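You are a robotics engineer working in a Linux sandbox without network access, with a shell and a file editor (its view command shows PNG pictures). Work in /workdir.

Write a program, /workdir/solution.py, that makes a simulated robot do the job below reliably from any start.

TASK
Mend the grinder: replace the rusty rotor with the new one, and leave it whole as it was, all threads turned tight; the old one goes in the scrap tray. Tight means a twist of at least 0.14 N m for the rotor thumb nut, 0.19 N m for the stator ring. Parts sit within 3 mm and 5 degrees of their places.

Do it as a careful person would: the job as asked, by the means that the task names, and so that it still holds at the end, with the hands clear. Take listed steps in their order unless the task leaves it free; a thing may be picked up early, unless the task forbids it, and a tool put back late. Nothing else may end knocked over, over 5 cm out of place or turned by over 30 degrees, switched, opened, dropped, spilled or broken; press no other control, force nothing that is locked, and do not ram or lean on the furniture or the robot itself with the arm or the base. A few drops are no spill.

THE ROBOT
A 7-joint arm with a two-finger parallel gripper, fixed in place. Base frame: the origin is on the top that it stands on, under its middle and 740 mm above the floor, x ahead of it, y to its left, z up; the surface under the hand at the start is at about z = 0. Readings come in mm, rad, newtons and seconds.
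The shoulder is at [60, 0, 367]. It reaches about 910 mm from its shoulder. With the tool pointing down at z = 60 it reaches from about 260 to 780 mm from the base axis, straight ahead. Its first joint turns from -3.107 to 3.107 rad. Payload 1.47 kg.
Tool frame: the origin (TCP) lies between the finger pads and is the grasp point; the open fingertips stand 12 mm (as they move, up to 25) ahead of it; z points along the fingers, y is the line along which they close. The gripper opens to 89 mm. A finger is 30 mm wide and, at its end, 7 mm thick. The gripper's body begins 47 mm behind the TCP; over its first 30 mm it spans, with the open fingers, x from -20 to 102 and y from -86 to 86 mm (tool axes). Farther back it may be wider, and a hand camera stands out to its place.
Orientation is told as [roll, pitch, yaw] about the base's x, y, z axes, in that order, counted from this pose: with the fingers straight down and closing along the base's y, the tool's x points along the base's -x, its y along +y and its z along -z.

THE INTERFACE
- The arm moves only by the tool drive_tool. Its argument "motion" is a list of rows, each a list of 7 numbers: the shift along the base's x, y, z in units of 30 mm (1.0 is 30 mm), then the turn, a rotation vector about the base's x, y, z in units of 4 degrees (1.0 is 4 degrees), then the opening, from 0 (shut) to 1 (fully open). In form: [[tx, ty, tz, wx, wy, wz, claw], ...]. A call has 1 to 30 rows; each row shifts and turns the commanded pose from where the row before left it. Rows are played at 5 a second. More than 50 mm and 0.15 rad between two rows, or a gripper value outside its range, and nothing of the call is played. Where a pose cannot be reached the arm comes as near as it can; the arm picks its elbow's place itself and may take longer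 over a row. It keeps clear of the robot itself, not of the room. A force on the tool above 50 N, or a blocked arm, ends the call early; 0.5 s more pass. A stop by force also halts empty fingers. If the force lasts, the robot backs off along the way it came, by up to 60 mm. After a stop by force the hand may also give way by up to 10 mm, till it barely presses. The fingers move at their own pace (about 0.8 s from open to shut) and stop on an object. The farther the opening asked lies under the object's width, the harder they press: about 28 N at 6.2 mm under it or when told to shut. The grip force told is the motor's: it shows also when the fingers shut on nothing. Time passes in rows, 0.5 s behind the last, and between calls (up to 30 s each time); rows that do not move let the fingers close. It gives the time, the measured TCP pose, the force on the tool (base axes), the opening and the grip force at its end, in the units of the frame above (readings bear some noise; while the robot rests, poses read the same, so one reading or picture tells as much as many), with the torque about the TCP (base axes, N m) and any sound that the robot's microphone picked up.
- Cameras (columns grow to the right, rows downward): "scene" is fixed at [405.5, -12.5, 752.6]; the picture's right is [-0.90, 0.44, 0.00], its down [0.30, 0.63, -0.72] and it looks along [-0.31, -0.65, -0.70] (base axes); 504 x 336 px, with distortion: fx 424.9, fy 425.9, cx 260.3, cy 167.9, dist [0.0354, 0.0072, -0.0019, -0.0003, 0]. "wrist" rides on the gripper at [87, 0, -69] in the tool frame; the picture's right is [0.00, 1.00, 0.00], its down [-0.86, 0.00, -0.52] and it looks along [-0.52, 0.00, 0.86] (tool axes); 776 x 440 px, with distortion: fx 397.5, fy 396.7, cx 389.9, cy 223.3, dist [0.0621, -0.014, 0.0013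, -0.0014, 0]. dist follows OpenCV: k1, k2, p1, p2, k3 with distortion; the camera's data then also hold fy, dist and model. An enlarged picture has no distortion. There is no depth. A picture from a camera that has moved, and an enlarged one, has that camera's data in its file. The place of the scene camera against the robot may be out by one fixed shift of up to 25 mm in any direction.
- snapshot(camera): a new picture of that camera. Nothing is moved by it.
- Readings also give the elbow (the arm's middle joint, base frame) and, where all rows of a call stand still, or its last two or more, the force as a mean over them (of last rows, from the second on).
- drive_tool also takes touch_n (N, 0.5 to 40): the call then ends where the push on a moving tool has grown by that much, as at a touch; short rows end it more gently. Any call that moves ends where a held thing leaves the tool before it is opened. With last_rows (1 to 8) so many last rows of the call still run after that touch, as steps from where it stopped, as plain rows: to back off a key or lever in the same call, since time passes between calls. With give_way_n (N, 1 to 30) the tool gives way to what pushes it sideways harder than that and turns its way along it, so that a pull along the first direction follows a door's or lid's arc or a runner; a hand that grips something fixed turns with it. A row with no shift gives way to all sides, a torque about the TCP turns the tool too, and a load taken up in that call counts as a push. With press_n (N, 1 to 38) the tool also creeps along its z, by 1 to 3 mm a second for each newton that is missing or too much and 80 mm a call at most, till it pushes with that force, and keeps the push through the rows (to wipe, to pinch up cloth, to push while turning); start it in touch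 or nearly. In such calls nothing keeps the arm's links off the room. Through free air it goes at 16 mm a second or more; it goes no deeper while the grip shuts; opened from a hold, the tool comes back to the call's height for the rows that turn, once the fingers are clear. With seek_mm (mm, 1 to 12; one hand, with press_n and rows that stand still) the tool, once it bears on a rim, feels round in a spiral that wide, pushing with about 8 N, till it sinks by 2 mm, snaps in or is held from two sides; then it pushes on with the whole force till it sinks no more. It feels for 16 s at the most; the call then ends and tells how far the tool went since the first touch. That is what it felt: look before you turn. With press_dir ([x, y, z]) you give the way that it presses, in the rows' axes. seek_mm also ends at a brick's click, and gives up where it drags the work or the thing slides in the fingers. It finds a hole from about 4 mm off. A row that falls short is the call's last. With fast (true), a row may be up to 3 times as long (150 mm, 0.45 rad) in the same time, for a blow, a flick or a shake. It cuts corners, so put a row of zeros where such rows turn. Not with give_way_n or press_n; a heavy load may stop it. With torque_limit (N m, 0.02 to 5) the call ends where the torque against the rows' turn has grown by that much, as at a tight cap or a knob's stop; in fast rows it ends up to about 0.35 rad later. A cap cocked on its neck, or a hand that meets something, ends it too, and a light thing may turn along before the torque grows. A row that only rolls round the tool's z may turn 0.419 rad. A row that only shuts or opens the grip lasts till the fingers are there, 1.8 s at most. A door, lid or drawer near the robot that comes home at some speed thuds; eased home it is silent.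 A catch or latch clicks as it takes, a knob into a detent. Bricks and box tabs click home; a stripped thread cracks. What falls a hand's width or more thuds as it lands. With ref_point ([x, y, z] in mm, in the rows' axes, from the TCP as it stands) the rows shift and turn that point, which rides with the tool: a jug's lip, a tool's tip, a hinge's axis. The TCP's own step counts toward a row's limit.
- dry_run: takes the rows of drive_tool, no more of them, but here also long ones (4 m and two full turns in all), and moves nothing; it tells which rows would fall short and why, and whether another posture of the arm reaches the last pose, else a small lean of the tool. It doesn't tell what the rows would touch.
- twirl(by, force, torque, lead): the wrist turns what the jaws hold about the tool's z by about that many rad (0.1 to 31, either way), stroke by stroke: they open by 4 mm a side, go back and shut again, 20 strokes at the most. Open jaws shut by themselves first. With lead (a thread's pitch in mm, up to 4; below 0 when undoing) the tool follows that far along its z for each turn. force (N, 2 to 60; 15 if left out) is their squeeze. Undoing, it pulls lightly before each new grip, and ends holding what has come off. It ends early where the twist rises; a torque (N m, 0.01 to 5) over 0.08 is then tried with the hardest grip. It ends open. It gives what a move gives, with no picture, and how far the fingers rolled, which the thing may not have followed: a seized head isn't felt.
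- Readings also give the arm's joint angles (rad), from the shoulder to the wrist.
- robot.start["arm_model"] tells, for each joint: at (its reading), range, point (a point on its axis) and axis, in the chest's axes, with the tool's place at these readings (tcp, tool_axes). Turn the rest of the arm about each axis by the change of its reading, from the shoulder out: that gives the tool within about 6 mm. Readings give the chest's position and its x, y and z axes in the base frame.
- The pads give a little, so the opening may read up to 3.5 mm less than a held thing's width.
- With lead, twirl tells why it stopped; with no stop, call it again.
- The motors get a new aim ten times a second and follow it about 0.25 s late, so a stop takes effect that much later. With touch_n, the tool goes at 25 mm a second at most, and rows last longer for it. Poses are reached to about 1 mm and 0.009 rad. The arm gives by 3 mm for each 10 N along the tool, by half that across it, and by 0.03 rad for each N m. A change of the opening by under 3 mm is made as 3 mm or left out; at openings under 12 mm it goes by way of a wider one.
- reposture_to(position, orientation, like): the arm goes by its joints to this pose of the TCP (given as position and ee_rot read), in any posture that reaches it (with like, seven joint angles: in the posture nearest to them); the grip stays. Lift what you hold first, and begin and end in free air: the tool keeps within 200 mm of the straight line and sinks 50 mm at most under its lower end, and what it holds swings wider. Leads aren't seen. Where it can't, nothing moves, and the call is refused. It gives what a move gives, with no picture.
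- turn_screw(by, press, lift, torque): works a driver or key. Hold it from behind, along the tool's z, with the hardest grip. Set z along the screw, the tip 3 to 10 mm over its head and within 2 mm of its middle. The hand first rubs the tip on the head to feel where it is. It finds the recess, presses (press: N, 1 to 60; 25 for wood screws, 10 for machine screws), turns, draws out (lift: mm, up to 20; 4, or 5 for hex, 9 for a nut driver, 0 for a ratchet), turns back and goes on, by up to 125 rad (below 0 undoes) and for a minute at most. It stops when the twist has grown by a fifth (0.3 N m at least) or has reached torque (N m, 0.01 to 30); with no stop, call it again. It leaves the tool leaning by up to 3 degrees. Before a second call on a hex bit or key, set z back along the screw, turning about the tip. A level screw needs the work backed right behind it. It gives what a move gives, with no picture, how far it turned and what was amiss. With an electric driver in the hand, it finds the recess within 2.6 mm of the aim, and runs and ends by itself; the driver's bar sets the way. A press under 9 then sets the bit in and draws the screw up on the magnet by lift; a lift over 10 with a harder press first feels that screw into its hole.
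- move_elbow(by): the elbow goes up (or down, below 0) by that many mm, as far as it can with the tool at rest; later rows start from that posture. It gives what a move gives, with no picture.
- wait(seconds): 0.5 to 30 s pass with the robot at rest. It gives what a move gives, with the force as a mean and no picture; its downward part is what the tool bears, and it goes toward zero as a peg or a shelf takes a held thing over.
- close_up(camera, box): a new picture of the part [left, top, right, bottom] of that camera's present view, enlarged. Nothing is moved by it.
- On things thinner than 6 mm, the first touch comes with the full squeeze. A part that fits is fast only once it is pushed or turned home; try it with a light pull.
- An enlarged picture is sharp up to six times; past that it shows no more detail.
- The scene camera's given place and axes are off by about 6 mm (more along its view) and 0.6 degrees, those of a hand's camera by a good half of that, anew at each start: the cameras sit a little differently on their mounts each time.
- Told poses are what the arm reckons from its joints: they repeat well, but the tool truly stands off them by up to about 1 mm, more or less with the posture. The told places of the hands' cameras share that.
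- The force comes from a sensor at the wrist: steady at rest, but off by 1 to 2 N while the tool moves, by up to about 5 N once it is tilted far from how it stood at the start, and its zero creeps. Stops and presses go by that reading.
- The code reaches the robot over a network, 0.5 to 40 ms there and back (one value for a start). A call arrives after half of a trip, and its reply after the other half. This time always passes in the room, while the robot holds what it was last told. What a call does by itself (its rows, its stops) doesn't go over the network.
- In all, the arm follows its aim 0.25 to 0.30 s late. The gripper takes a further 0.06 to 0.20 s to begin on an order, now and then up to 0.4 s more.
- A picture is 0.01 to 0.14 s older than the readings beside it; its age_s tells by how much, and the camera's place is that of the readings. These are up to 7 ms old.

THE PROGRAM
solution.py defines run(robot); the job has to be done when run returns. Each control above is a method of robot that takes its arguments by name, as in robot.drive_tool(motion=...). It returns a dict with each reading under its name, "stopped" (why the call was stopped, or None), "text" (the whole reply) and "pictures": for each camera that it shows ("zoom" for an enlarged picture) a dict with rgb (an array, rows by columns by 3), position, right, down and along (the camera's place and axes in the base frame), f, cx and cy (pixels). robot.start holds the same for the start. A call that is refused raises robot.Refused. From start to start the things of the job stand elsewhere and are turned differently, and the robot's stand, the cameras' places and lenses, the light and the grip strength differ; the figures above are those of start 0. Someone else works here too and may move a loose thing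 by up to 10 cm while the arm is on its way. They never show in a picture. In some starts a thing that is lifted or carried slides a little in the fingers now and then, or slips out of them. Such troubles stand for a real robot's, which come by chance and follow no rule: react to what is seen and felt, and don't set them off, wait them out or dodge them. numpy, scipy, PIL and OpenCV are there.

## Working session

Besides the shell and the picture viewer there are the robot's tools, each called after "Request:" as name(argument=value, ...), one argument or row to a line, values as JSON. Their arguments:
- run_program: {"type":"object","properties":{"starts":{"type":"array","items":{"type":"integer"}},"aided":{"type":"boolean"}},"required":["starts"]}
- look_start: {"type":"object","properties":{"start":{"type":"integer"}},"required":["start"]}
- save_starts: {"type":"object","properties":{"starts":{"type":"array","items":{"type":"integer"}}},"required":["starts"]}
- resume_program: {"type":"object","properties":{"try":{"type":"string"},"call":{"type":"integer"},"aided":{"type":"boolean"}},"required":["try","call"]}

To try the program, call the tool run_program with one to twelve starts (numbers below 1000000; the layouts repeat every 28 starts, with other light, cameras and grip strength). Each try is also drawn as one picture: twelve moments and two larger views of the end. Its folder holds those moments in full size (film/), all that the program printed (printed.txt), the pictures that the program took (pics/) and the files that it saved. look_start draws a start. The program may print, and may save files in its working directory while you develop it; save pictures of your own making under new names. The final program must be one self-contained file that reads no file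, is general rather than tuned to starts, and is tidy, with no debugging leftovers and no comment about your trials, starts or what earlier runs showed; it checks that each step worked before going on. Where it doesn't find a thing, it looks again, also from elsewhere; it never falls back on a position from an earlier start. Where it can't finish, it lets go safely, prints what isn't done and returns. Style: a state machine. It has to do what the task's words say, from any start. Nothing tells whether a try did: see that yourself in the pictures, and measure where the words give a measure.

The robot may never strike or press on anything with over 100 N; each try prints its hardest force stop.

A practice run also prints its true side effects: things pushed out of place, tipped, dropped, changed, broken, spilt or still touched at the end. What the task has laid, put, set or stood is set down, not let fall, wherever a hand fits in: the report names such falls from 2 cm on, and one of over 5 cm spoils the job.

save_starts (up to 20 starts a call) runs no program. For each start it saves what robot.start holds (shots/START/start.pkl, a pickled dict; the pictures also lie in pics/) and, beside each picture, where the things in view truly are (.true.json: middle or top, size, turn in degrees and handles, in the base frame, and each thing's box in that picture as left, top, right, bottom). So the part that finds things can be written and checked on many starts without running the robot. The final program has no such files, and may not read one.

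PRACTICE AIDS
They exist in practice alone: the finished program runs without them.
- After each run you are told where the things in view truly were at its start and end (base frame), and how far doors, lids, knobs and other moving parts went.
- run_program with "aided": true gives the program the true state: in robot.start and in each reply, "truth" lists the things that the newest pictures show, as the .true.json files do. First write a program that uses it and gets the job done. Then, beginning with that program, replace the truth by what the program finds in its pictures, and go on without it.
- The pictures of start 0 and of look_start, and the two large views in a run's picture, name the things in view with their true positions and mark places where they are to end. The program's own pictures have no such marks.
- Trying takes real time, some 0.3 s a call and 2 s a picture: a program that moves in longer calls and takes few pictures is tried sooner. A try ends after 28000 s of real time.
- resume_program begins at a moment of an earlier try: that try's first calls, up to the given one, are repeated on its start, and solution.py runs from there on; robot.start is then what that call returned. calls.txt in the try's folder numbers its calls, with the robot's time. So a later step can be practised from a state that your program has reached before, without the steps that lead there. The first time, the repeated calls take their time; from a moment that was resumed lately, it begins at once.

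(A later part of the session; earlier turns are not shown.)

Request:
run_program(
  starts=[324,325,326,327,328,329,330,331,332,333,334,335],
)

```text
start 324: the program ran to its end; ended at 533 s after 339 calls; force stops 0; side effects: none; picture: runs/065_start324/film.png
truly, at the start (base frame, mm): new rotor middle [323.0, 362.0, 21.0], turned 5.0 degrees; grinder hopper middle [425.0, 330.0, 134.0], turned 180.0 degrees; hopper lid middle [425.0, 330.0, 165.0], turned 180.0 degrees; stator ring middle [425.0, 330.0, 89.0], turned 180.0 degrees; scrap top [695.0, 305.0, 13.0], turned 180.0 degrees; colloid grinder middle [432.0, 273.0, 56.0], turned 180.0 degrees; grinder leaflet middle [460.0, -32.0, 133.0], turned -173.0 degrees; grinder kit board middle [425.0, 285.0, 5.0], turned 180.0 degrees
truly, at the end (base frame, mm): grinder hopper middle [424.0, 329.0, 134.0], turned -177.0 degrees; hopper lid middle [424.0, 329.0, 165.0], turned 180.0 degrees; stator ring middle [425.0, 330.0, 89.0], turned -106.0 degrees; rusty rotor middle [693.0, 304.0, 25.0], turned 163.0 degrees; scrap top [695.0, 305.0, 13.0], turned 180.0 degrees; colloid grinder middle [432.0, 273.0, 56.0], turned -180.0 degrees; grinder kit board middle [425.0, 285.0, 5.0], turned 180.0 degrees; scrap tray middle [695.0, 305.0, 22.0], turned 180.0 degrees; grinder leaflet middle [460.0, -32.0, 133.0], turned -173.0 degrees
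The grinder is whole and tight with its new rotor; the rusty one lies in the scrap tray.

start 325: the program ran to its end; ended at 508 s after 333 calls; force stops 0; side effects: none; picture: runs/065_start325/film.png
truly, at the start (base frame, mm): new rotor middle [474.0, -448.0, 21.0], turned 124.0 degrees; grinder hopper middle [286.0, -534.0, 134.0], turned 45.0 degrees; hopper lid middle [286.0, -534.0, 165.0], turned 45.0 degrees; stator ring middle [286.0, -534.0, 89.0], turned 45.0 degrees; scrap top [78.0, -707.0, 13.0], turned 45.0 degrees; grinder leaflet middle [125.0, -233.0, 133.0], turned 47.0 degrees; colloid grinder middle [241.0, -499.0, 56.0], turned 45.0 degrees
truly, at the end (base frame, mm): grinder hopper middle [286.0, -534.0, 134.0], turned 44.0 degrees; hopper lid middle [286.0, -534.0, 165.0], turned 46.0 degrees; stator ring middle [286.0, -534.0, 89.0], turned 117.0 degrees; rusty rotor middle [77.0, -706.0, 25.0], turned 24.0 degrees; scrap top [78.0, -707.0, 13.0], turned 45.0 degrees; colloid grinder middle [241.0, -498.0, 56.0], turned 45.0 degrees; grinder kit board middle [254.0, -502.0, 5.0], turned 45.0 degrees; grinder leaflet middle [125.0, -233.0, 133.0], turned 47.0 degrees; scrap tray middle [78.0, -707.0, 22.0], turned 45.0 degrees
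The grinder is whole and tight with its new rotor; the rusty one lies in the scrap tray.

start 326: the program ran to its end; ended at 556 s after 356 calls; force stops 0; side effects: none; picture: runs/065_start326/film.png
truly, at the start (base frame, mm): new rotor middle [238.0, -295.0, 21.0], turned 71.0 degrees; grinder hopper middle [280.0, -475.0, 134.0], turned 90.0 degrees; hopper lid middle [280.0, -475.0, 165.0], turned 90.0 degrees; stator ring middle [280.0, -475.0, 89.0], turned 90.0 degrees; scrap top [255.0, -745.0, 13.0], turned 90.0 degrees
truly, at the end (base frame, mm): grinder hopper middle [281.0, -475.0, 134.0], turned 95.0 degrees; hopper lid middle [281.0, -475.0, 165.0], turned 90.0 degrees; stator ring middle [280.0, -475.0, 89.0], turned 169.0 degrees; rusty rotor middle [252.0, -728.0, 25.0], turned 81.0 degrees; scrap top [255.0, -745.0, 13.0], turned 90.0 degrees; colloid grinder middle [223.0, -482.0, 56.0], turned 90.0 degrees; grinder kit board middle [235.0, -475.0, 5.0], turned 90.0 degrees; scrap tray middle [255.0, -745.0, 22.0], turned 90.0 degrees; grinder leaflet middle [-84.0, -514.0, 133.0], turned 81.0 degrees
The grinder is whole and tight with its new rotor; the rusty one lies in the scrap tray.

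start 327: the program ran to its end; ended at 509 s after 336 calls; force stops 0; side effects: none; picture: runs/065_start327/film.png
truly, at the start (base frame, mm): new rotor middle [366.0, 57.0, 21.0], turned 153.0 degrees; grinder hopper middle [534.0, -67.0, 134.0], turned 135.0 degrees; hopper lid middle [534.0, -67.0, 165.0], turned 135.0 degrees; stator ring middle [534.0, -67.0, 89.0], turned 135.0 degrees; scrap top [707.0, -276.0, 13.0], turned 135.0 degrees
truly, at the end (base frame, mm): grinder hopper middle [534.0, -68.0, 134.0], turned 135.0 degrees; hopper lid middle [534.0, -68.0, 165.0], turned 135.0 degrees; stator ring middle [534.0, -67.0, 89.0], turned -162.0 degrees; rusty rotor middle [707.0, -276.0, 25.0], turned 120.0 degrees; scrap top [707.0, -276.0, 13.0], turned 135.0 degrees; colloid grinder middle [499.0, -113.0, 56.0], turned 135.0 degrees; grinder kit board middle [502.0, -99.0, 5.0], turned 135.0 degrees; scrap tray middle [707.0, -276.0, 22.0], turned 135.0 degrees; grinder leaflet middle [369.0, -388.0, 133.0], turned 148.0 degrees
The grinder is whole and tight with its new rotor; the rusty one lies in the scrap tray.

start 328: the program ran to its end; ended at 515 s after 337 calls; force stops 0; side effects: none; picture: runs/065_start328/film.png
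truly, at the start (base frame, mm): new rotor middle [419.0, 25.0, 21.0], turned 100.0 degrees; grinder hopper middle [640.0, -103.0, 134.0], turned 135.0 degrees; hopper lid middle [640.0, -103.0, 165.0], turned 135.0 degrees; stator ring middle [640.0, -103.0, 89.0], turned 135.0 degrees; scrap top [813.0, -311.0, 13.0], turned 135.0 degrees; grinder leaflet middle [400.0, -442.0, 133.0], turned 140.0 degrees; colloid grinder middle [605.0, -148.0, 56.0], turned 135.0 degrees; grinder kit board middle [608.0, -134.0, 5.0], turned 135.0 degrees
truly, at the end (base frame, mm): grinder hopper middle [639.0, -103.0, 134.0], turned 136.0 degrees; hopper lid middle [640.0, -103.0, 165.0], turned 135.0 degrees; stator ring middle [640.0, -103.0, 89.0], turned -158.0 degrees; rusty rotor middle [796.0, -305.0, 25.0], turned 124.0 degrees; scrap top [813.0, -311.0, 13.0], turned 135.0 degrees; colloid grinder middle [605.0, -148.0, 56.0], turned 135.0 degrees; grinder kit board middle [608.0, -134.0, 5.0], turned 135.0 degrees; scrap tray middle [813.0, -311.0, 22.0], turned 135.0 degrees
The grinder is whole and tight with its new rotor; the rusty one lies in the scrap tray.

start 329: the program ran to its end; ended at 725 s after 431 calls; force stops 0; side effects: none; picture: runs/065_start329/film.png
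truly, at the start (base frame, mm): new rotor middle [11.0, 596.0, 21.0], turned 152.0 degrees; grinder hopper middle [180.0, 569.0, 134.0], turned 135.0 degrees; hopper lid middle [180.0, 569.0, 165.0], turned 135.0 degrees; stator ring middle [180.0, 569.0, 89.0], turned 135.0 degrees; scrap top [354.0, 361.0, 13.0], turned 135.0 degrees; scrap tray middle [354.0, 361.0, 22.0], turned 135.0 degrees
truly, at the end (base frame, mm): grinder hopper middle [180.0, 570.0, 134.0], turned 130.0 degrees; hopper lid middle [180.0, 570.0, 165.0], turned 135.0 degrees; stator ring middle [180.0, 569.0, 89.0], turned -153.0 degrees; rusty rotor middle [353.0, 361.0, 25.0], turned 108.0 degrees; scrap top [354.0, 361.0, 13.0], turned 135.0 degrees; colloid grinder middle [145.0, 524.0, 56.0], turned 135.0 degrees; grinder kit board middle [148.0, 538.0, 5.0], turned 135.0 degrees; scrap tray middle [354.0, 361.0, 22.0], turned 135.0 degrees; grinder leaflet middle [-135.0, 395.0, 133.0], turned 136.0 degrees
The grinder is whole and tight with its new rotor; the rusty one lies in the scrap tray.

start 330: the program ran to its end; ended at 553 s after 359 calls; force stops 0; side effects: none; picture: runs/065_start330/film.png
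truly, at the start (base frame, mm): new rotor middle [745.0, 186.0, 21.0], turned 106.0 degrees; grinder hopper middle [569.0, 32.0, 134.0], turned 45.0 degrees; hopper lid middle [569.0, 32.0, 165.0], turned 45.0 degrees; stator ring middle [569.0, 32.0, 89.0], turned 45.0 degrees; scrap top [361.0, -141.0, 13.0], turned 45.0 degrees; scrap tray middle [361.0, -141.0, 22.0], turned 45.0 degrees
truly, at the end (base frame, mm): grinder hopper middle [570.0, 32.0, 134.0], turned 46.0 degrees; hopper lid middle [571.0, 32.0, 165.0], turned 40.0 degrees; stator ring middle [570.0, 32.0, 89.0], turned 118.0 degrees; rusty rotor middle [361.0, -141.0, 25.0], turned 17.0 degrees; scrap top [361.0, -141.0, 13.0], turned 45.0 degrees; colloid grinder middle [524.0, 67.0, 56.0], turned 45.0 degrees; grinder kit board middle [538.0, 64.0, 5.0], turned 45.0 degrees; scrap tray middle [361.0, -141.0, 22.0], turned 45.0 degrees; grinder leaflet middle [333.0, 295.0, 133.0], turned 52.0 degrees
The grinder is whole and tight with its new rotor; the rusty one lies in the scrap tray.

start 331: the program ran to its end; ended at 584 s after 378 calls; force stops 0; side effects: none; picture: runs/065_start331/film.png
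truly, at the start (base frame, mm): new rotor middle [563.0, 103.0, 21.0], turned 72.0 degrees; grinder hopper middle [640.0, -103.0, 134.0], turned 135.0 degrees; hopper lid middle [640.0, -103.0, 165.0], turned 135.0 degrees; stator ring middle [640.0, -103.0, 89.0], turned 135.0 degrees; scrap top [813.0, -311.0, 13.0], turned 135.0 degrees; grinder leaflet middle [356.0, -373.0, 133.0], turned 155.0 degrees; colloid grinder middle [605.0, -148.0, 56.0], turned 135.0 degrees
truly, at the end (base frame, mm): grinder hopper middle [640.0, -103.0, 134.0], turned 135.0 degrees; hopper lid middle [641.0, -103.0, 165.0], turned 135.0 degrees; stator ring middle [640.0, -103.0, 89.0], turned -155.0 degrees; rusty rotor middle [795.0, -307.0, 25.0], turned 122.0 degrees; scrap top [813.0, -311.0, 13.0], turned 135.0 degrees; colloid grinder middle [604.0, -148.0, 56.0], turned 135.0 degrees; grinder kit board middle [608.0, -134.0, 5.0], turned 135.0 degrees; scrap tray middle [813.0, -311.0, 22.0], turned 135.0 degrees
The grinder is whole and tight with its new rotor; the rusty one lies in the scrap tray.

start 332: the program ran to its end; ended at 559 s after 355 calls; force stops 0; side effects: none; picture: runs/065_start332/film.png
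truly, at the start (base frame, mm): new rotor middle [305.0, -393.0, 21.0], turned -142.0 degrees; grinder hopper middle [286.0, -534.0, 134.0], turned 45.0 degrees; hopper lid middle [286.0, -534.0, 165.0], turned 45.0 degrees; stator ring middle [286.0, -534.0, 89.0], turned 45.0 degrees; scrap top [78.0, -707.0, 13.0], turned 45.0 degrees; colloid grinder middle [241.0, -499.0, 56.0], turned 45.0 degrees; grinder leaflet middle [68.0, -313.0, 133.0], turned 46.0 degrees; grinder kit board middle [254.0, -502.0, 5.0], turned 45.0 degrees
truly, at the end (base frame, mm): grinder hopper middle [286.0, -535.0, 134.0], turned 45.0 degrees; hopper lid middle [286.0, -536.0, 165.0], turned 45.0 degrees; stator ring middle [286.0, -535.0, 89.0], turned 118.0 degrees; rusty rotor middle [78.0, -707.0, 25.0], turned 23.0 degrees; scrap top [78.0, -708.0, 13.0], turned 45.0 degrees; colloid grinder middle [241.0, -499.0, 56.0], turned 45.0 degrees; grinder kit board middle [255.0, -503.0, 5.0], turned 45.0 degrees; grinder leaflet middle [68.0, -313.0, 133.0], turned 46.0 degrees; scrap tray middle [78.0, -708.0, 22.0], turned 45.0 degrees
The grinder is whole and tight with its new rotor; the rusty one lies in the scrap tray.

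start 333: the program ran to its end; ended at 518 s after 336 calls; force stops 0; side effects: none; picture: runs/065_start333/film.png
truly, at the start (base frame, mm): new rotor middle [483.0, 537.0, 21.0], turned 5.0 degrees; grinder hopper middle [530.0, 375.0, 134.0], turned 90.0 degrees; hopper lid middle [530.0, 375.0, 165.0], turned 90.0 degrees; stator ring middle [530.0, 375.0, 89.0], turned 90.0 degrees; scrap top [505.0, 105.0, 13.0], turned 90.0 degrees; scrap tray middle [505.0, 105.0, 22.0], turned 90.0 degrees
truly, at the end (base frame, mm): grinder hopper middle [531.0, 376.0, 134.0], turned 89.0 degrees; hopper lid middle [531.0, 376.0, 165.0], turned 90.0 degrees; stator ring middle [530.0, 375.0, 89.0], turned 144.0 degrees; rusty rotor middle [504.0, 105.0, 25.0], turned 64.0 degrees; scrap top [505.0, 105.0, 13.0], turned 90.0 degrees; colloid grinder middle [473.0, 368.0, 56.0], turned 90.0 degrees; grinder kit board middle [485.0, 375.0, 5.0], turned 90.0 degrees; scrap tray middle [505.0, 105.0, 22.0], turned 90.0 degrees; grinder leaflet middle [185.0, 413.0, 133.0], turned 83.0 degrees
The grinder is whole and tight with its new rotor; the rusty one lies in the scrap tray.

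start 334: the program ran to its end; ended at 540 s after 357 calls; force stops 0; side effects: none; picture: runs/065_start334/film.png
truly, at the start (base frame, mm): new rotor middle [208.0, 386.0, 21.0], turned -162.0 degrees; grinder hopper middle [425.0, 330.0, 134.0], turned 180.0 degrees; hopper lid middle [425.0, 330.0, 165.0], turned 180.0 degrees; stator ring middle [425.0, 330.0, 89.0], turned 180.0 degrees; scrap top [695.0, 305.0, 13.0], turned 180.0 degrees
truly, at the end (base frame, mm): grinder hopper middle [426.0, 330.0, 134.0], turned 179.0 degrees; hopper lid middle [426.0, 330.0, 165.0], turned -180.0 degrees; stator ring middle [426.0, 330.0, 89.0], turned -112.0 degrees; rusty rotor middle [695.0, 304.0, 25.0], turned 163.0 degrees; scrap top [695.0, 305.0, 13.0], turned 180.0 degrees; colloid grinder middle [432.0, 273.0, 56.0], turned 180.0 degrees; grinder kit board middle [425.0, 285.0, 5.0], turned 180.0 degrees; scrap tray middle [695.0, 305.0, 22.0], turned 180.0 degrees
The grinder is whole and tight with its new rotor; the rusty one lies in the scrap tray.

start 335: the program ran to its end; ended at 515 s after 339 calls; force stops 0; side effects: none; picture: runs/065_start335/film.png
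truly, at the start (base frame, mm): new rotor middle [364.0, -327.0, 21.0], turned 164.0 degrees; grinder hopper middle [330.0, -475.0, 134.0], turned 90.0 degrees; hopper lid middle [330.0, -475.0, 165.0], turned 90.0 degrees; stator ring middle [330.0, -475.0, 89.0], turned 90.0 degrees; scrap top [305.0, -745.0, 13.0], turned 90.0 degrees; colloid grinder middle [273.0, -482.0, 56.0], turned 90.0 degrees; grinder leaflet middle [-31.0, -464.0, 133.0], turned 74.0 degrees; grinder kit board middle [285.0, -475.0, 5.0], turned 90.0 degrees
truly, at the end (base frame, mm): grinder hopper middle [330.0, -474.0, 134.0], turned 94.0 degrees; hopper lid middle [330.0, -474.0, 165.0], turned 88.0 degrees; stator ring middle [330.0, -475.0, 89.0], turned 157.0 degrees; rusty rotor middle [300.0, -728.0, 25.0], turned 80.0 degrees; scrap top [305.0, -745.0, 13.0], turned 90.0 degrees; colloid grinder middle [273.0, -482.0, 56.0], turned 90.0 degrees; grinder kit board middle [285.0, -475.0, 5.0], turned 90.0 degrees; scrap tray middle [305.0, -745.0, 22.0], turned 90.0 degrees; grinder leaflet middle [-31.0, -464.0, 133.0], turned 74.0 degrees
The grinder is whole and tight with its new rotor; the rusty one lies in the scrap tray.
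```

```bash
cd /workdir && ls runs/065_start329 && ls dev && ls *.md *.txt 2>/dev/null; ls runs | wc -l; grep -l "stator ring" runs/065_start329/* 2>/dev/null
```

```text
calls.txt
film
film.png
pics
printed.txt
solution.py
arm1.py
lay.py
lib0.py
log.py
main.py
main_v1.py
main_v2.py
main_v3.py
main_v4.py
main_v5.py
main_v6.py
main_v7.py
main_v8.py
main_v9.py
mount1.npy
mount10.npy
mount12.npy
mount2.npy
mount236.npy
mount3.npy
mount4.npy
mount6.npy
names.py
pic.py
runs.py
set.pkl
t1.py
t2.py
t3.py
t4.py
t5.py
t6.py
t7.py
t8.py
t9.py
t_aim.py
t_all.py
t_band.py
t_bias.py
t_board.py
t_case.py
t_faint.py
t_floor.py
t_heads.py
t_hold.py
t_leaf.py
t_leaf2.py
t_margins.py
t_room.py
t_room2.py
t_set.py
t_share.py
t_slides.py
t_slip.py
t_tip.py
t_turns.py
tip0.py
vis0.py
vis1.py
wrap.py
x_236.py
x_236b.py
x_adopt.py
x_behind.py
x_drops.py
x_floor.py
x_head.py
x_inject.py
x_lay.py
x_leaf.py
x_lean.py
x_margins.py
x_nut.py
x_tight.py
x_tight2.py
246
runs/065_start329/solution.py
```

View /workdir/runs/065_start329/film.png

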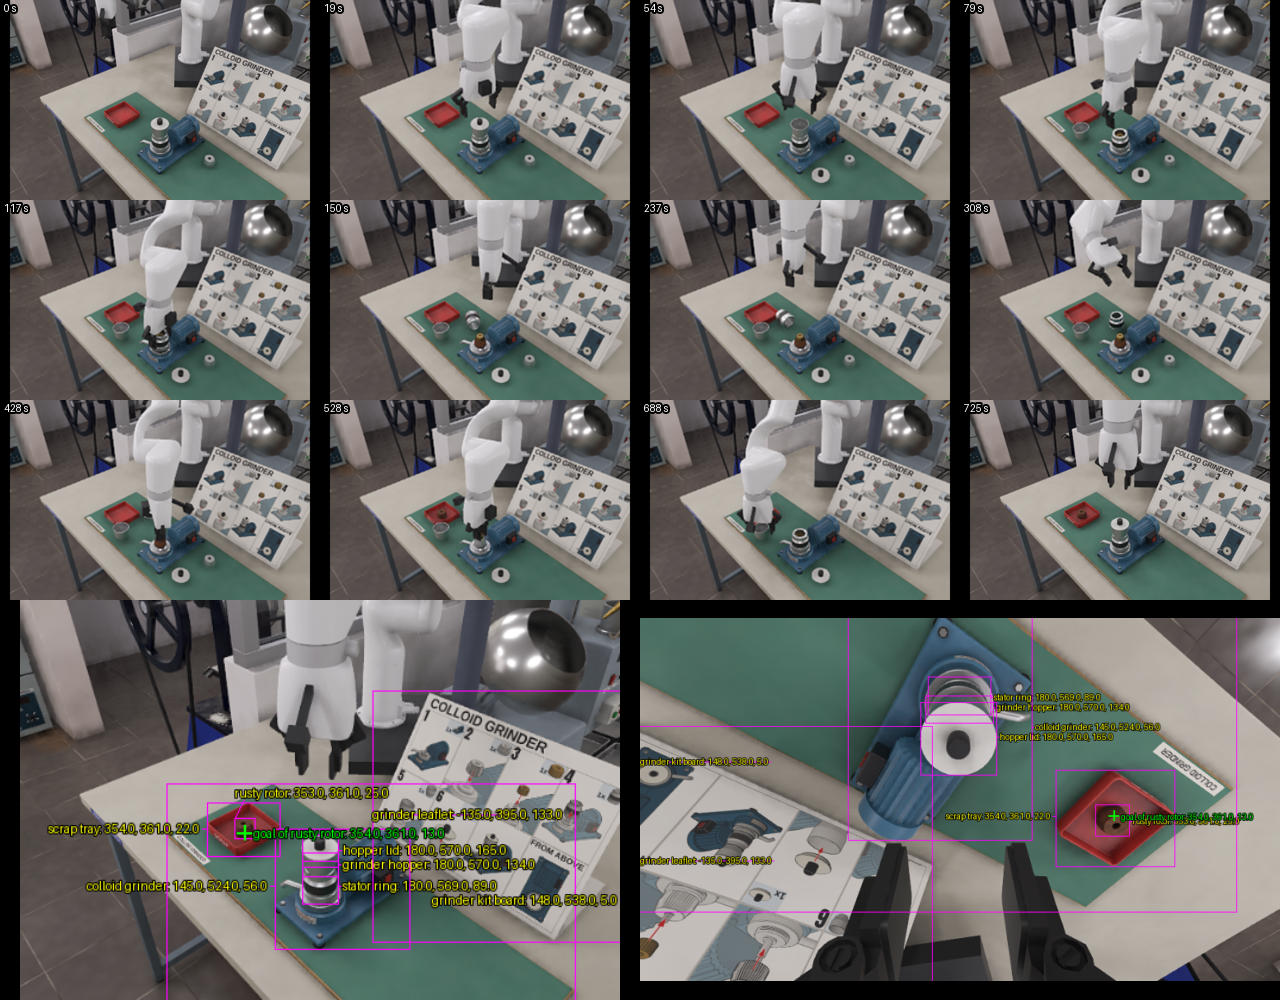

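```bash
cd /workdir && cat dev/x_tight.py; echo ------; cat dev/x_tight2.py; echo ------; cat dev/t_turns.py; echo -----; cat dev/wrap.py; echo ----; cat build.sh; ls runs | tail -20
```

```text
# practice experiment: how much twist does it take to move the tightened part, onward and back?
def PRE(job):
    arm=job.arm; check=job.check_step; NM={'stator ring':'stator ring','thumb nut':'rotor thumb nut'}
    def f():
        part,goal=job.steps[0]
        if part.pitch and goal=='grinder':
            arm.move(at(job.axis,part.seat+part.grip+45)); job.hold=job.nominal_hold(0); arm.move(job.aim_for(part.foot,arm.heading),step=6,rest=1); job.close_on(part.width)
            job.look(); rows=[]
            t0=job.robot.wait(seconds=0.5)['ft_torque'][2]; h0=arm.heading
            for d in [-0.01]*7+[0.07]+[0.01]*9:
                job.turn(d,0.04); job.look()
                rows.append('%.2f:%.3f/%s'%(arm.heading-h0,arm.now['ft_torque'][2]-t0,job.robot.T[NM[part.name]]['yaw']))
            _p('TIGHT',part.name,*rows)
            job.turn(-0.9,0.04,torque_limit=1.6*part.twist); job.let_go(); part.foot=at(job.axis,part.seat)
        return check()
    job.check_step=f
------

# practice experiment: how much twist does the tightened part bear, back and onward, in small steps?
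def PRE(job):
    arm=job.arm; check=job.check_step; NM={'stator ring':'stator ring','thumb nut':'rotor thumb nut'}; job.steps=job.steps[:8]
    tn=job.turn; last=[0]
    def turn(*a,**k):
        h=arm.heading; r=tn(*a,**k); last[0]=h-arm.heading; return r
    job.turn=turn
    def f():
        part,goal=job.steps[0]
        if part.pitch and goal=='grinder':
            net=last[0]; t0=job.robot.wait(seconds=0.5)['ft_torque'][2]
            arm.move(at(job.axis,part.seat+part.grip+45)); job.hold=job.nominal_hold(0); arm.move(job.aim_for(part.foot,arm.heading),step=6,rest=1); job.close_on(part.width)
            rows=[]; h0=arm.heading
            for d in STEPS:
                job.turn(d,0.04)
                rows.append('%.3f:%.2f/%.0f'%(arm.heading-h0,arm.now['ft_torque'][2]-t0,job.robot.T[NM[part.name]]['yaw']))
            _p('TIGHT',part.name,'net %.2f'%net,*rows)
            job.turn(-0.9,0.04,torque_limit=1.6*part.twist); job.let_go(); part.foot=at(job.axis,part.seat)
        return check()
    job.check_step=f
STEPS=[-0.007]*5+[0.035]+[0.007]*4
------
import re,glob,json,sys,numpy as np
def wrap(a): return (a+np.pi)%(2*np.pi)-np.pi
for f in sorted(glob.glob(sys.argv[1]+'/log.txt')):
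    st=None; out=[]; last=None; tot=0; yaw={}; z={}
    for l in open(f):
        m=re.match(r'== (\w+) \[(.*?)\]',l)
        if m:
            if st in('screw_on','unscrew','tighten'):
                nm='rotor thumb nut' if pt=='thumb nut' else pt
                out.append('%s%s %.1f(y%d>%d z%d>%d)'%(st[0].upper() if st!='tighten' else 't',pt[-4:].strip()[0],abs(tot),y0,yaw.get(nm,999),z0,z.get(nm,0)))
            st,pt=m.groups(); tot=0; nm='rotor thumb nut' if pt=='thumb nut' else pt; y0=yaw.get(nm,999); z0=z.get(nm,0)
        m=re.match(r'\s+~ (.*?) \[.*?, .*?, (.*?)\] tilt (\S+) yaw (\S+)',l)
        if m: yaw[m.group(1)]=float(m.group(4)); z[m.group(1)]=float(m.group(2))
        m=re.match(r'#\d+ dr\d* t\d+ (\[.*?\]) (\[.*?\]).* j (\[.*?\]) w (\S+) (\S+)',l)
        if m:
            r=json.loads(m.group(2))[2]; j=json.loads(m.group(3))[6]
            if last is not None and float(m.group(5))>10:
                d=wrap(r-last[0]); dj=-(j-last[1])
                if abs(dj)>2.5: d+=2*np.pi*np.round((dj-d)/(2*np.pi))
                tot+=d
            last=(r,j)
    print(f.split('/')[1][4:],*out)
-----


# ======== development wrapper (not part of the final program) ========
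import traceback as _tb, time as _time
_LOG=open('log.txt','w')
def _p(*a):
    print(*a,file=_LOG); _LOG.flush()
_STD=('t','position','ee_rot','force','ft_torque','grip_width','grip_force','joint angles','elbow',"joints allow a turn about the tool's z of",'chest position','chest axes','mean force')
class _Log:
    def __init__(s,robot): s._r=robot; s.start=robot.start; s.Refused=robot.Refused; s.n=0; s.T={}; s.note(robot.start); s.last=robot.start; s.rel={}
    def note(s,r):
        for t in r.get('truth',[]): s.T[t['name']]=t
    def __getattr__(s,name):
        def f(**kw):
            s.n+=1
            try: r=getattr(s._r,name)(**kw)
            except s.Refused as e:
                _p('#%d REFUSED'%s.n,e); raise
            old=dict(s.T); s.note(r)
            if 'position' in r and name!='snapshot':
                s.last=r
                extra=' | '.join(l for l in r['text'].split('\n') if l.split(':')[0] not in _STD).replace("; the commanded pose now lies on the row's line, as far along as the tool got",'').replace('the force on the tool changed by as much as was asked','touch').replace('; the commanded pose is now the measured one',';M')
                _p('#%d %s%s t%.0f'%(s.n,name[:2],len(kw.get('motion',[])) or '',r['t']),r['position'],r['ee_rot'],'F',r.get('mean force',r['force']),'Tz',r['ft_torque'][2],'j',np.round(r['joint angles'],1).tolist(),'w',r['grip_width'],round(r['grip_force']),'E',round(r['elbow'][2]),extra)
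            else: _p('#%d %s'%(s.n,name),kw.get('camera',''),r['text'][:90] if name=='dry_run' else '')
            for k,t in s.T.items():
                if 'centre' in t and 'tilt' in t and k in old and (t['centre'],t['tilt'])!=(old[k]['centre'],old[k]['tilt']):
                    _p('      ~',k,t['centre'],'tilt',t['tilt'],'yaw',t['yaw'],'rel',np.round(np.array(t['centre'])-s.last['position'],1).tolist())
            return r
        return f
def _fmt(x):
    if isinstance(x,np.ndarray): return str(np.round(x,2).tolist()) if x.size<9 else 'arr'
    if isinstance(x,(tuple,list)): return '('+', '.join(map(_fmt,x))+')'
    if isinstance(x,(float,np.floating)): return '%.2f'%x
    if isinstance(x,Part): return x.name
    return getattr(x,'__name__',None) or (str(x) if isinstance(x,(str,int,bool,np.bool_,type(None),Exception)) else '.')
_EV=[]
def _trace(cls,name,enter=False):
    f=getattr(cls,name)
    def g(self,*a,**k):
        if enter: _p('== %s [%s]'%(name,self.steps[0][0].name if self.steps else ''),*map(_fmt,a))
        if name in('after_fault','give_up') and not (a and str(a[0])=='drop'): _EV.append('%s#%d:%s'%(self.steps[0][0].name if self.steps else '',self.robot.n,str(a[0])[:45] if a else name))
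        r=f(self,*a,**k)
        if not enter: _p('   .',name,*map(_fmt,a),'->',_fmt(r),_fmt(self.axis) if name=='update_axis' else _fmt(self.hold) if name=='check_hold' else '')
        return r
    g.__name__=name; setattr(cls,name,g)
for _n in STATES.split():
    if hasattr(Job,_n): _trace(Job,_n,True)
for _n in TRACED.split():
    for _c in (Job,View):
        if hasattr(_c,_n) and not (_c is Job and _n in STATES.split()): _trace(_c,_n)
_settle=Arm.settle
def _s(self,aim,*a,**k):
    n=self.robot.n; _settle(self,aim,*a,**k); _p('   . settle',self.robot.n-n,_fmt(self.position-aim))
Arm.settle=_s
_ft=best_pose
def best_pose(views,part,poses,ax):
    t=_time.time(); r=_ft(views,part,poses,ax); _p('   . best_pose',part.name,len(poses),_fmt(r),'%.1fs'%(_time.time()-t)); return r
import pickle as _pk, zlib as _z, base64 as _b
def _save(job):
    d={k:getattr(job,k) for k in ('mount','camera_offset','axis','frame','tray','hold','width')}
    d['parts']=[(p.foot,p.turned) for p in job.parts]; d['steps']=[(job.parts.index(p),g) for p,g in job.steps]
    d['board']=(job.board[0][110,110],np.packbits(job.board[1])); d['arm']={k:getattr(job.arm,k) for k in ('aim','heading','lean','opening','shoulder')}
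    open('states.txt','a').write('%d %s\n'%(job.robot.n,_b.b64encode(_z.compress(_pk.dumps(d))).decode()))
def _load(job,text,n):
    d=_pk.loads(_z.decompress(_b.b64decode(text))); job.robot.n=n
    for p,(f,t) in zip(job.parts,d.pop('parts')): p.foot,p.turned=f,t
    job.steps=[(job.parts[i],g) for i,g in d.pop('steps')]
    m,b=d.pop('board'); job.board=grid(m,110,4.0),np.unpackbits(b)[:221*221].reshape(221,221)>0
    job.arm.__dict__.update(d.pop('arm')); job.arm.turn=attitude(job.arm.heading,job.arm.lean); job.__dict__.update(d)
    job.find_grinder=job.begin_step
_bs=Job.begin_step
def _bs2(self): _save(self); return _bs(self)
Job.begin_step=_bs2
def run(robot):
    if 'RESUME' in globals() or 'RESUME0' in globals(): robot.start.setdefault('arm_model',{'point':[[60,0,0]]*2})
    robot=_Log(robot); job=Job(robot)
    try:
        if 'RESUME' in globals(): _load(job,*RESUME)
        if 'PRE' in globals(): PRE(job)
        job.run()
    except Exception:
        _p(_tb.format_exc()); print(_tb.format_exc()[-300:])
    _p('MOUNT',job.mount.tolist()); _p('OFFSET',job.camera_offset.tolist()); _p('EVENTS',_EV)
    print('t %.0f'%robot.last['t'],'; '.join(_EV)[:200])
----
#!/bin/bash
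# build.sh [extra.py [run call]]
cd /workdir
{ cat dev/main.py; cat dev/names.py; [ -n "$1" ] && cat $1; [ -n "$2" ] && grep "^$3 " runs/$2/states.txt | tail -1 | awk '{print "RESUME=(\"" $2 "\"," $1 ")"}'; cat dev/wrap.py; } > solution.py; python3 -c "import ast;ast.parse(open('solution.py').read())"
063_start642
063_start643
064_start623
064_start628
064_start629
064_start633
064_start636
064_start642
065_start324
065_start325
065_start326
065_start327
065_start328
065_start329
065_start330
065_start331
065_start332
065_start333
065_start334
065_start335
```

```bash
cd /workdir && sed -n 1,400p runs/065_start324/calls.txt | cut -c1-200 | awk 'NR>=45 && NR<=75'; ls shots/500 shots/500/pics; cat shots/500/pics/*scene*.true.json | head -60
```

```text
45 55.9 s snapshot
46 57.1 s drive_tool
47 58.6 s drive_tool
48 59.5 s drive_tool
49 59.6 s snapshot
50 60.6 s drive_tool
51 62.9 s drive_tool
52 64.8 s drive_tool
53 64.8 s snapshot
54 66.3 s drive_tool
55 69.2 s drive_tool
56 69.2 s snapshot
57 72.1 s drive_tool
58 74.4 s drive_tool
59 75.6 s drive_tool
60 76.8 s drive_tool
61 77.7 s drive_tool
62 77.8 s snapshot
63 78.6 s drive_tool
64 82.4 s drive_tool
65 83.3 s drive_tool
66 84.3 s drive_tool
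67 84.3 s snapshot
68 85.3 s drive_tool
69 88.4 s drive_tool
70 90.3 s drive_tool
71 90.3 s snapshot
72 93.3 s drive_tool
73 94.3 s drive_tool
74 97.0 s drive_tool
75 98.8 s drive_tool
shots/500:
pics
start.pkl

shots/500/pics:
000_scene.json
000_scene.png
000_scene.true.json
000_wrist.json
000_wrist.png
000_wrist.true.json
{"time_s": 0.0, "things": [{"name": "new rotor", "centre": [305.0, -392.0, 21.0], "size": [40.0, 40.0, 24.0], "yaw": -142.0, "tilt": 0, "foot_top_z": [9.0, 33.0], "box": [330, 270, 352, 292]}, {"name": "grinder hopper", "centre": [286.0, -534.0, 134.0], "size": [58.0, 58.0, 50.0], "yaw": 45.0, "tilt": 0, "foot_top_z": [109.0, 159.0], "box": [259, 218, 291, 239]}, {"name": "hopper lid", "centre": [286.0, -534.0, 165.0], "size": [59.0, 59.0, 26.0], "yaw": 45.0, "tilt": 0, "foot_top_z": [152.0, 178.0], "box": [259, 201, 292, 229]}, {"name": "stator ring", "centre": [286.0, -534.0, 89.0], "size": [58.0, 58.0, 60.0], "yaw": 45.0, "tilt": 0, "foot_top_z": [59.0, 119.0], "box": [259, 228, 290, 258]}, {"name": "scrap", "top": [78.0, -707.0, 13.0], "size": [104.0, 104.0], "yaw": 45.0}, {"name": "grinder leaflet", "centre": [68.0, -313.0, 133.0], "size": [420.0, 193.0, 265.0], "yaw": 46.0, "tilt": 0, "foot_top_z": [0.0, 265.0], "box": [304, 52, 522, 297]}, {"name": "colloid grinder", "centre": [241.0, -499.0, 56.0], "size": [140.0, 236.0, 95.0], "yaw": 45.0, "tilt": 0, "foot_top_z": [9.0, 104.0], "box": [235, 195, 359, 296]}, {"name": "grinder kit board", "centre": [255.0, -502.0, 5.0], "size": [760.0, 280.0, 9.0], "yaw": 45.0, "tilt": 0, "foot_top_z": [0.0, 9.0], "box": [163, 121, 444, 339]}]}
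```

```bash
cd /workdir && python3 dev/t_turns.py 'runs/061_start6[12]*' | cut -c1-260 | head -16; grep -h TIGHT runs/064_*/log.txt | cut -c1-260; awk '/== unscrew \[stator/{f=1} f{print; n++} n>16{exit}' runs/061_start616/log.txt | cut -c1-220; awk '/== screw_on \[stator/{f=1} f{print; n++} /== check_step \[stator/&&f{exit}' runs/061_start616/log.txt | cut -c1-220 | tail -22
```

```text
start616 Ur 20.0(y999>156 z0>100) Un 40.1(y999>-136 z0>115) Sn 37.6(y-135>-122 z108>100) tn 0.2(y-122>-122 z100>100) Sr 18.7(y155>-119 z94>89) tr 0.1(y-119>-119 z89>89)
start617 Ur 20.0(y999>156 z0>101) Un 40.0(y999>-150 z0>115) Sn 37.5(y-147>-138 z108>100) tn 0.1(y-138>-138 z100>100) Sr 18.7(y157>-119 z94>89) tr 0.1(y-119>-119 z89>89)
start618 Ur 20.0(y999>155 z0>99) Un 40.0(y999>-151 z0>114) Sn 37.9(y-150>-159 z109>100) tn 0.0(y-159>-159 z100>100) Sr 18.7(y161>-113 z94>89) tr 0.2(y-113>-113 z89>89)
start619 Ur 20.0(y999>156 z0>102) Un 40.0(y999>-150 z0>116) Sn 37.5(y-144>-136 z108>100) tn 0.0(y-136>-136 z100>100) Sr 18.7(y157>-118 z94>89) tr 0.0(y-118>-118 z89>89)
start620 Ur 20.0(y999>67 z0>100) Un 40.0(y999>121 z0>115) Sn 37.5(y121>134 z108>100) tn 0.1(y134>134 z100>100) Sr 18.6(y68>154 z94>89) tr 0.1(y154>154 z89>89)
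start621 Ur 20.0(y999>155 z0>99) Un 40.0(y999>-141 z0>115) Sn 37.6(y-139>-131 z108>100) tn 0.1(y-131>-131 z100>100) Sr 18.7(y148>-127 z94>89) tr 0.2(y-127>-127 z89>89)
start622 Ur 20.0(y999>155 z0>100) Un 40.0(y999>-150 z0>115) Sn 37.6(y-156>-143 z108>100) tn 0.1(y-143>-143 z100>100) Sr 18.6(y157>-119 z94>89) tr 0.3(y-119>-119 z89>89)
start623 Ur 20.0(y999>156 z0>101) Un 40.0(y999>-138 z0>116) Sn 37.6(y-132>-121 z108>100) tn 0.2(y-121>-121 z100>100) Sr 18.7(y157>-118 z94>89) tr 0.0(y-118>-118 z89>89)
start624 Ur 20.0(y999>112 z0>100) Un 40.1(y999>174 z0>115) Sn 37.5(y176>-177 z108>100) tn 0.0(y-177>-177 z100>100) Sr 18.7(y113>-161 z94>89) tr 0.2(y-161>-161 z89>89)
start625 Ur 20.0(y999>67 z0>99) Un 40.0(y999>125 z0>115) Sn 37.5(y129>139 z108>100) tn 0.1(y139>139 z100>100) Sr 18.7(y70>155 z94>89) tr 0.2(y155>155 z89>89)
start626 Ur 20.0(y999>157 z0>99) Un 40.0(y999>-149 z0>115) Sn 37.5(y-143>-134 z108>100) tn 0.0(y-134>-134 z100>100) Sr 18.7(y158>-117 z94>89) tr 0.2(y-117>-117 z89>89)
start627 Ur 20.0(y999>157 z0>101) Un 40.0(y999>-137 z0>116) Sn 37.5(y-134>-123 z108>100) tn 0.1(y-123>-123 z100>100) Sr 18.6(y157>-118 z94>89) tr 0.2(y-118>-118 z89>89)
TIGHT thumb nut net 0.03 -0.007:0.05/-117 -0.014:0.19/-117 -0.021:0.25/-118 -0.028:0.24/-118 -0.035:0.24/-118 0.000:-0.11/-118 0.007:-0.12/-118 0.014:-0.14/-118 0.021:-0.15/-118 0.028:-0.16/-118
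TIGHT stator ring net 0.02 -0.007:-0.02/162 -0.014:0.30/162 -0.021:0.22/162 -0.028:0.31/161 -0.035:0.32/161 0.000:-0.33/161 0.007:-0.33/162 0.014:-0.32/162 0.021:-0.31/163 0.028:-0.21/163
TIGHT thumb nut net 0.23 -0.007:0.19/-140 -0.014:0.21/-140 -0.021:0.23/-140 -0.028:0.18/-140 -0.035:0.25/-140 0.000:-0.22/-140 0.007:-0.23/-140 0.014:-0.23/-140 0.021:-0.21/-140 0.028:-0.23/-139
TIGHT stator ring net 0.15 -0.007:0.29/157 -0.014:0.17/157 -0.021:0.20/157 -0.028:0.19/156 -0.035:0.45/156 0.000:-0.36/157 0.007:-0.31/157 0.014:-0.36/158 0.021:-0.35/158 0.028:-0.27/158
TIGHT thumb nut net 0.18 -0.007:0.20/-129 -0.014:0.23/-129 -0.021:0.24/-129 -0.028:0.22/-129 -0.035:0.23/-130 0.000:-0.23/-129 0.007:-0.23/-129 0.014:-0.20/-129 0.021:-0.14/-129 0.028:-0.19/-128
TIGHT stator ring net 0.07 -0.007:0.21/165 -0.014:0.34/165 -0.021:0.34/165 -0.028:0.26/164 -0.035:0.28/164 0.000:-0.33/165 0.007:-0.27/165 0.014:-0.19/165 0.021:-0.21/166 0.028:-0.22/167
TIGHT thumb nut net 0.09 -0.007:0.20/-178 -0.014:0.20/-178 -0.021:0.21/-179 -0.028:0.23/-179 -0.035:0.23/-179 0.000:-0.22/-179 0.007:-0.21/-178 0.014:-0.17/-178 0.021:-0.21/-178 0.028:-0.18/-178
TIGHT stator ring net 0.05 -0.007:0.28/114 -0.014:0.19/114 -0.021:0.25/113 -0.028:0.26/113 -0.035:0.30/113 0.000:-0.35/113 0.007:-0.34/114 0.014:-0.22/114 0.021:-0.25/114 0.028:-0.22/115
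TIGHT thumb nut net 0.06 -0.007:0.00/-90 -0.014:0.17/-90 -0.021:0.23/-90 -0.028:0.22/-90 -0.035:0.21/-91 0.000:-0.22/-90 0.007:-0.02/-90 0.014:-0.19/-90 0.021:-0.17/-89 0.028:-0.19/-89
TIGHT stator ring net 0.01 -0.007:0.18/-154 -0.014:0.26/-155 -0.021:0.31/-155 -0.028:0.17/-155 -0.035:0.31/-156 0.000:-0.32/-155 0.007:-0.33/-154 0.014:-0.21/-154 0.021:-0.32/-154 0.028:-0.29/-153
TIGHT thumb nut net 0.06 -0.007:0.20/-67 -0.014:0.21/-67 -0.021:0.24/-68 -0.028:0.22/-68 -0.035:0.19/-68 0.000:-0.25/-68 0.007:-0.23/-68 0.014:-0.24/-67 0.021:-0.24/-67 0.028:-0.19/-67
TIGHT stator ring net 0.06 -0.007:-0.03/-109 -0.014:0.23/-109 -0.021:0.35/-109 -0.028:0.24/-110 -0.035:0.20/-110 0.000:-0.35/-109 0.007:-0.30/-109 0.014:-0.18/-108 0.021:-0.33/-108 0.028:-0.24/-107
== unscrew [stator ring]
#70 dr10 t86 [229.5, -525.2, 100.8] [0.0, -0.003, -2.393] F [-1.4, 2.1, -0.5] Tz 0.03 j [-1.8, 0.7, 0.6, 1.9, -0.6, 0.7, -1.6] w 57.6 28 E 561 
      ~ stator ring [230.0, -525.0, 90.0] tilt 0 yaw -40.0 rel [0.5, 0.2, -10.8]
MARGIN width_off:stator_ring 0.600
#71 dr1 t87 [229.9, -525.4, 101.1] [0.0, -0.003, -2.401] F [-0.41, 0.55, -0.07] Tz -0.01 j [-1.8, 0.7, 0.6, 1.9, -0.6, 0.7, -1.6] w 69.1 0 E 561 
#72 dr11 t90 [230.7, -524.6, 100.8] [-0.003, 0.0, -0.117] F [0.2, 0.1, 0.0] Tz -0.01 j [-1.1, 0.6, -0.2, 1.9, 0.2, 0.6, 1.9] w 69.1 0 E 576 
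   . settle 1 [0.16, 0.18, 0.84]
#73 dr1 t91 [231.5, -524.9, 101.3] [-0.001, -0.002, -0.117] F [0.48, 0.63, 0.4] Tz -0.02 j [-1.1, 0.6, -0.2, 1.9, 0.2, 0.6, 1.9] w 58.0 28 E 576 
MARGIN width_off:stator_ring 1.000
#74 dr10 t94 [228.9, -525.7, 101.8] [0.0, -0.002, -2.398] F [-4.2, 1.5, 2.2] Tz -0.05 j [-1.8, 0.7, 0.6, 1.9, -0.6, 0.7, -1.6] w 58.0 28 E 560 
      ~ stator ring [230.0, -525.0, 91.0] tilt 0 yaw -171.0 rel [1.1, 0.7, -10.8]
MARGIN width_off:stator_ring 1.000
#75 dr1 t95 [228.9, -525.7, 101.7] [0.0, -0.002, -2.396] F [-0.26, 0.28, -0.03] Tz -0.01 j [-1.8, 0.7, 0.6, 1.9, -0.6, 0.7, -1.6] w 69.6 0 E 560 
#76 dr11 t98 [230.8, -525.7, 102.4] [0.002, 0.0, -0.117] F [0.0, 0.2, 0.1] Tz 0.0 j [-1.1, 0.6, -0.2, 1.9, 0.2, 0.7, 1.9] w 69.6 0 E 576 
#77 dr2 t99 [230.3, -523.7, 99.8] [0.003, 0.0, -0.115] F [0.0, 0.2, 0.2] Tz -0.01 j [-1.1, 0.6, -0.2, 1.9, 0.2, 0.6, 1.9] w 69.6 0 E 576 
   . settle 2 [-0.24, 1.08, -1.11]
#78 dr1 t101 [230.4, -524.6, 100.2] [0.0, 0.0, -0.115] F [-0.34, -1.64, -0.03] Tz -0.04 j [-1.1, 0.6, -0.2, 1.9, 0.2, 0.6, 1.9] w 55.9 28 E 575 
#299 dr1 t464 [230.1, -525.3, 99.0] [-0.002, -0.006, -2.388] F [0.32, 0.84, 0.4] Tz -0.04 j [-1.4, 0.6, 0.2, 1.9, -0.2, 0.6, -1.9] w 57.6 28 E 575 
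MARGIN width_off:stator_ring 0.600
#300 dr4 t466 [229.9, -524.8, 98.7] [-0.002, -0.004, 2.541] F [-0.9, 2.4, 0.3] Tz 0.01 j [-1.2, 0.6, -0.1, 1.9, 0.1, 0.6, -0.7] w 57.6 27 E 576 
      ~ stator ring [231.0, -525.0, 89.0] tilt 0 yaw -119.0 rel [1.1, -0.2, -9.7]
MARGIN width_off:stator_ring 0.600
#301 dr23 t469 [230.4, -524.4, 98.2] [0.0, -0.003, 1.218] F [0.2, 1.3, 0.4] Tz -0.16 j [-0.9, 0.7, -0.4, 1.9, 0.3, 0.7, 0.4] w 57.6 28 E 570 stopped in row 13: the torque grew by the amount asked;M
      ~ new rotor [231.0, -525.0, 81.0] tilt 0 yaw -11.0 rel [0.6, -0.6, -17.2]
MARGIN width_off:stator_ring 0.600
MARGIN thread_run:stator_ring -0.184
== tighten [stator ring]
#302 dr1 t470 [230.5, -524.4, 98.2] [0.0, -0.004, 1.227] F [0.4, 0.3, 0.0] Tz 0.0 j [-0.9, 0.7, -0.3, 1.9, 0.3, 0.7, 0.4] w 69.1 0 E 570 
#303 dr4 t471 [230.3, -525.7, 99.1] [0.005, 0.0, 2.4] F [0.3, 0.4, 0.1] Tz 0.0 j [-1.1, 0.6, -0.1, 1.9, 0.1, 0.6, -0.6] w 69.1 0 E 576 
   . settle 1 [-0.2, -0.51, 0.1]
#304 dr1 t473 [230.6, -525.4, 99.3] [0.0, -0.001, 2.393] F [0.2, 0.44, 0.39] Tz -0.02 j [-1.1, 0.6, -0.1, 1.9, 0.1, 0.6, -0.6] w 58.0 28 E 576 
MARGIN width_off:stator_ring 1.000
#305 dr23 t474 [230.6, -525.4, 99.3] [0.0, -0.002, 2.306] F [0.7, 0.5, 0.1] Tz -0.15 j [-1.1, 0.6, -0.1, 1.9, 0.1, 0.6, -0.5] w 58.0 28 E 576 stopped in row 3: the torque grew by the amount asked;M
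MARGIN width_off:stator_ring 1.000
MARGIN tighten_turn:stator_ring 0.078
MARGIN tighten_stopped 1.000
#306 dr1 t476 [230.6, -525.4, 99.3] [0.0, -0.002, 2.314] F [0.3, 0.5, 0.1] Tz 0.0 j [-1.1, 0.6, -0.1, 1.9, 0.1, 0.6, -0.5] w 76.3 0 E 576 
#307 dr3 t477 [230.5, -525.4, 144.7] [0.0, 0.0, 2.314] F [0.1, 0.3, 0.1] Tz 0.0 j [-1.1, 0.5, -0.2, 1.9, 0.1, 0.7, -0.5] w 76.8 0 E 595 
== check_step [stator ring]
```

```bash
cd /workdir && for f in runs/*/log.txt; do if grep -q "== stand_up \[stator" $f; then d=$(dirname $f); echo -n "$d: "; python3 dev/t_turns.py $d | grep -o "Sr [^ ]* [^ ]*" | tr '\n' ' '; grep "~ stator ring" $f | head -1 | awk '{print "first", $10}' | tr '\n' ' '; echo; fi; done; echo; for f in runs/*/log.txt; do if grep -q "== stand_up \[thumb" $f; then d=$(dirname $f); echo -n "$d: "; python3 dev/t_turns.py $d | grep -o "Sn [^ ]* [^ ]*" | tr '\n' ' '; echo; fi; done
```

```text
runs/026_start0: first -40.0 
runs/032_start15: first -41.0 
runs/033_start15: Sr 18.7(y9>95 z94>89) first -41.0 
runs/033_start18: first -41.0 
runs/033_start20: first -1.0 
runs/036_start25: first -42.0 
runs/036_start27: first -41.0 
runs/037_start12: Sr 18.6(y40>125 z94>89) first -41.0 
runs/037_start25: first -42.0 
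runs/038_start17: Sr 18.6(y53>138 z94>89) first -88.0 
runs/038_start25: Sr 18.6(y-173>-87 z94>89) first -42.0 
runs/038_start5: Sr 18.7(y-95>-10 z94>89) first -43.0 
runs/055_start0: first -40.0 
runs/055_start19: first 1.0 
runs/055_start22: first -85.0 
runs/057_start16: first 49.0 
runs/057_start22: first -85.0 
runs/057_start24: first -87.0 
runs/064_start629: Sr 22.1(y-10>170 z94>89) first -40.0 

runs/026_start0: 
runs/029_start0: Sn 2.5(y-121>95 z108>107) 
runs/030_start0: Sn 37.5(y88>95 z108>100) 
runs/032_start15: 
runs/033_start15: Sn 37.7(y-163>-152 z108>100) 
runs/036_start24: 
runs/037_start12: Sn 37.6(y67>79 z108>100) 
runs/037_start24: Sn 37.5(y-158>-146 z108>100) 
runs/037_start25: 
runs/038_start5: Sn 37.5(y105>114 z108>100) 
runs/038_start9: Sn 37.5(y162>171 z108>100) 
runs/055_start0: 
runs/055_start19: 
runs/055_start22: 
runs/057_start16: 
runs/057_start22: 
runs/057_start24: 
runs/061_start619: Sn 37.5(y-144>-136 z108>100) 
```

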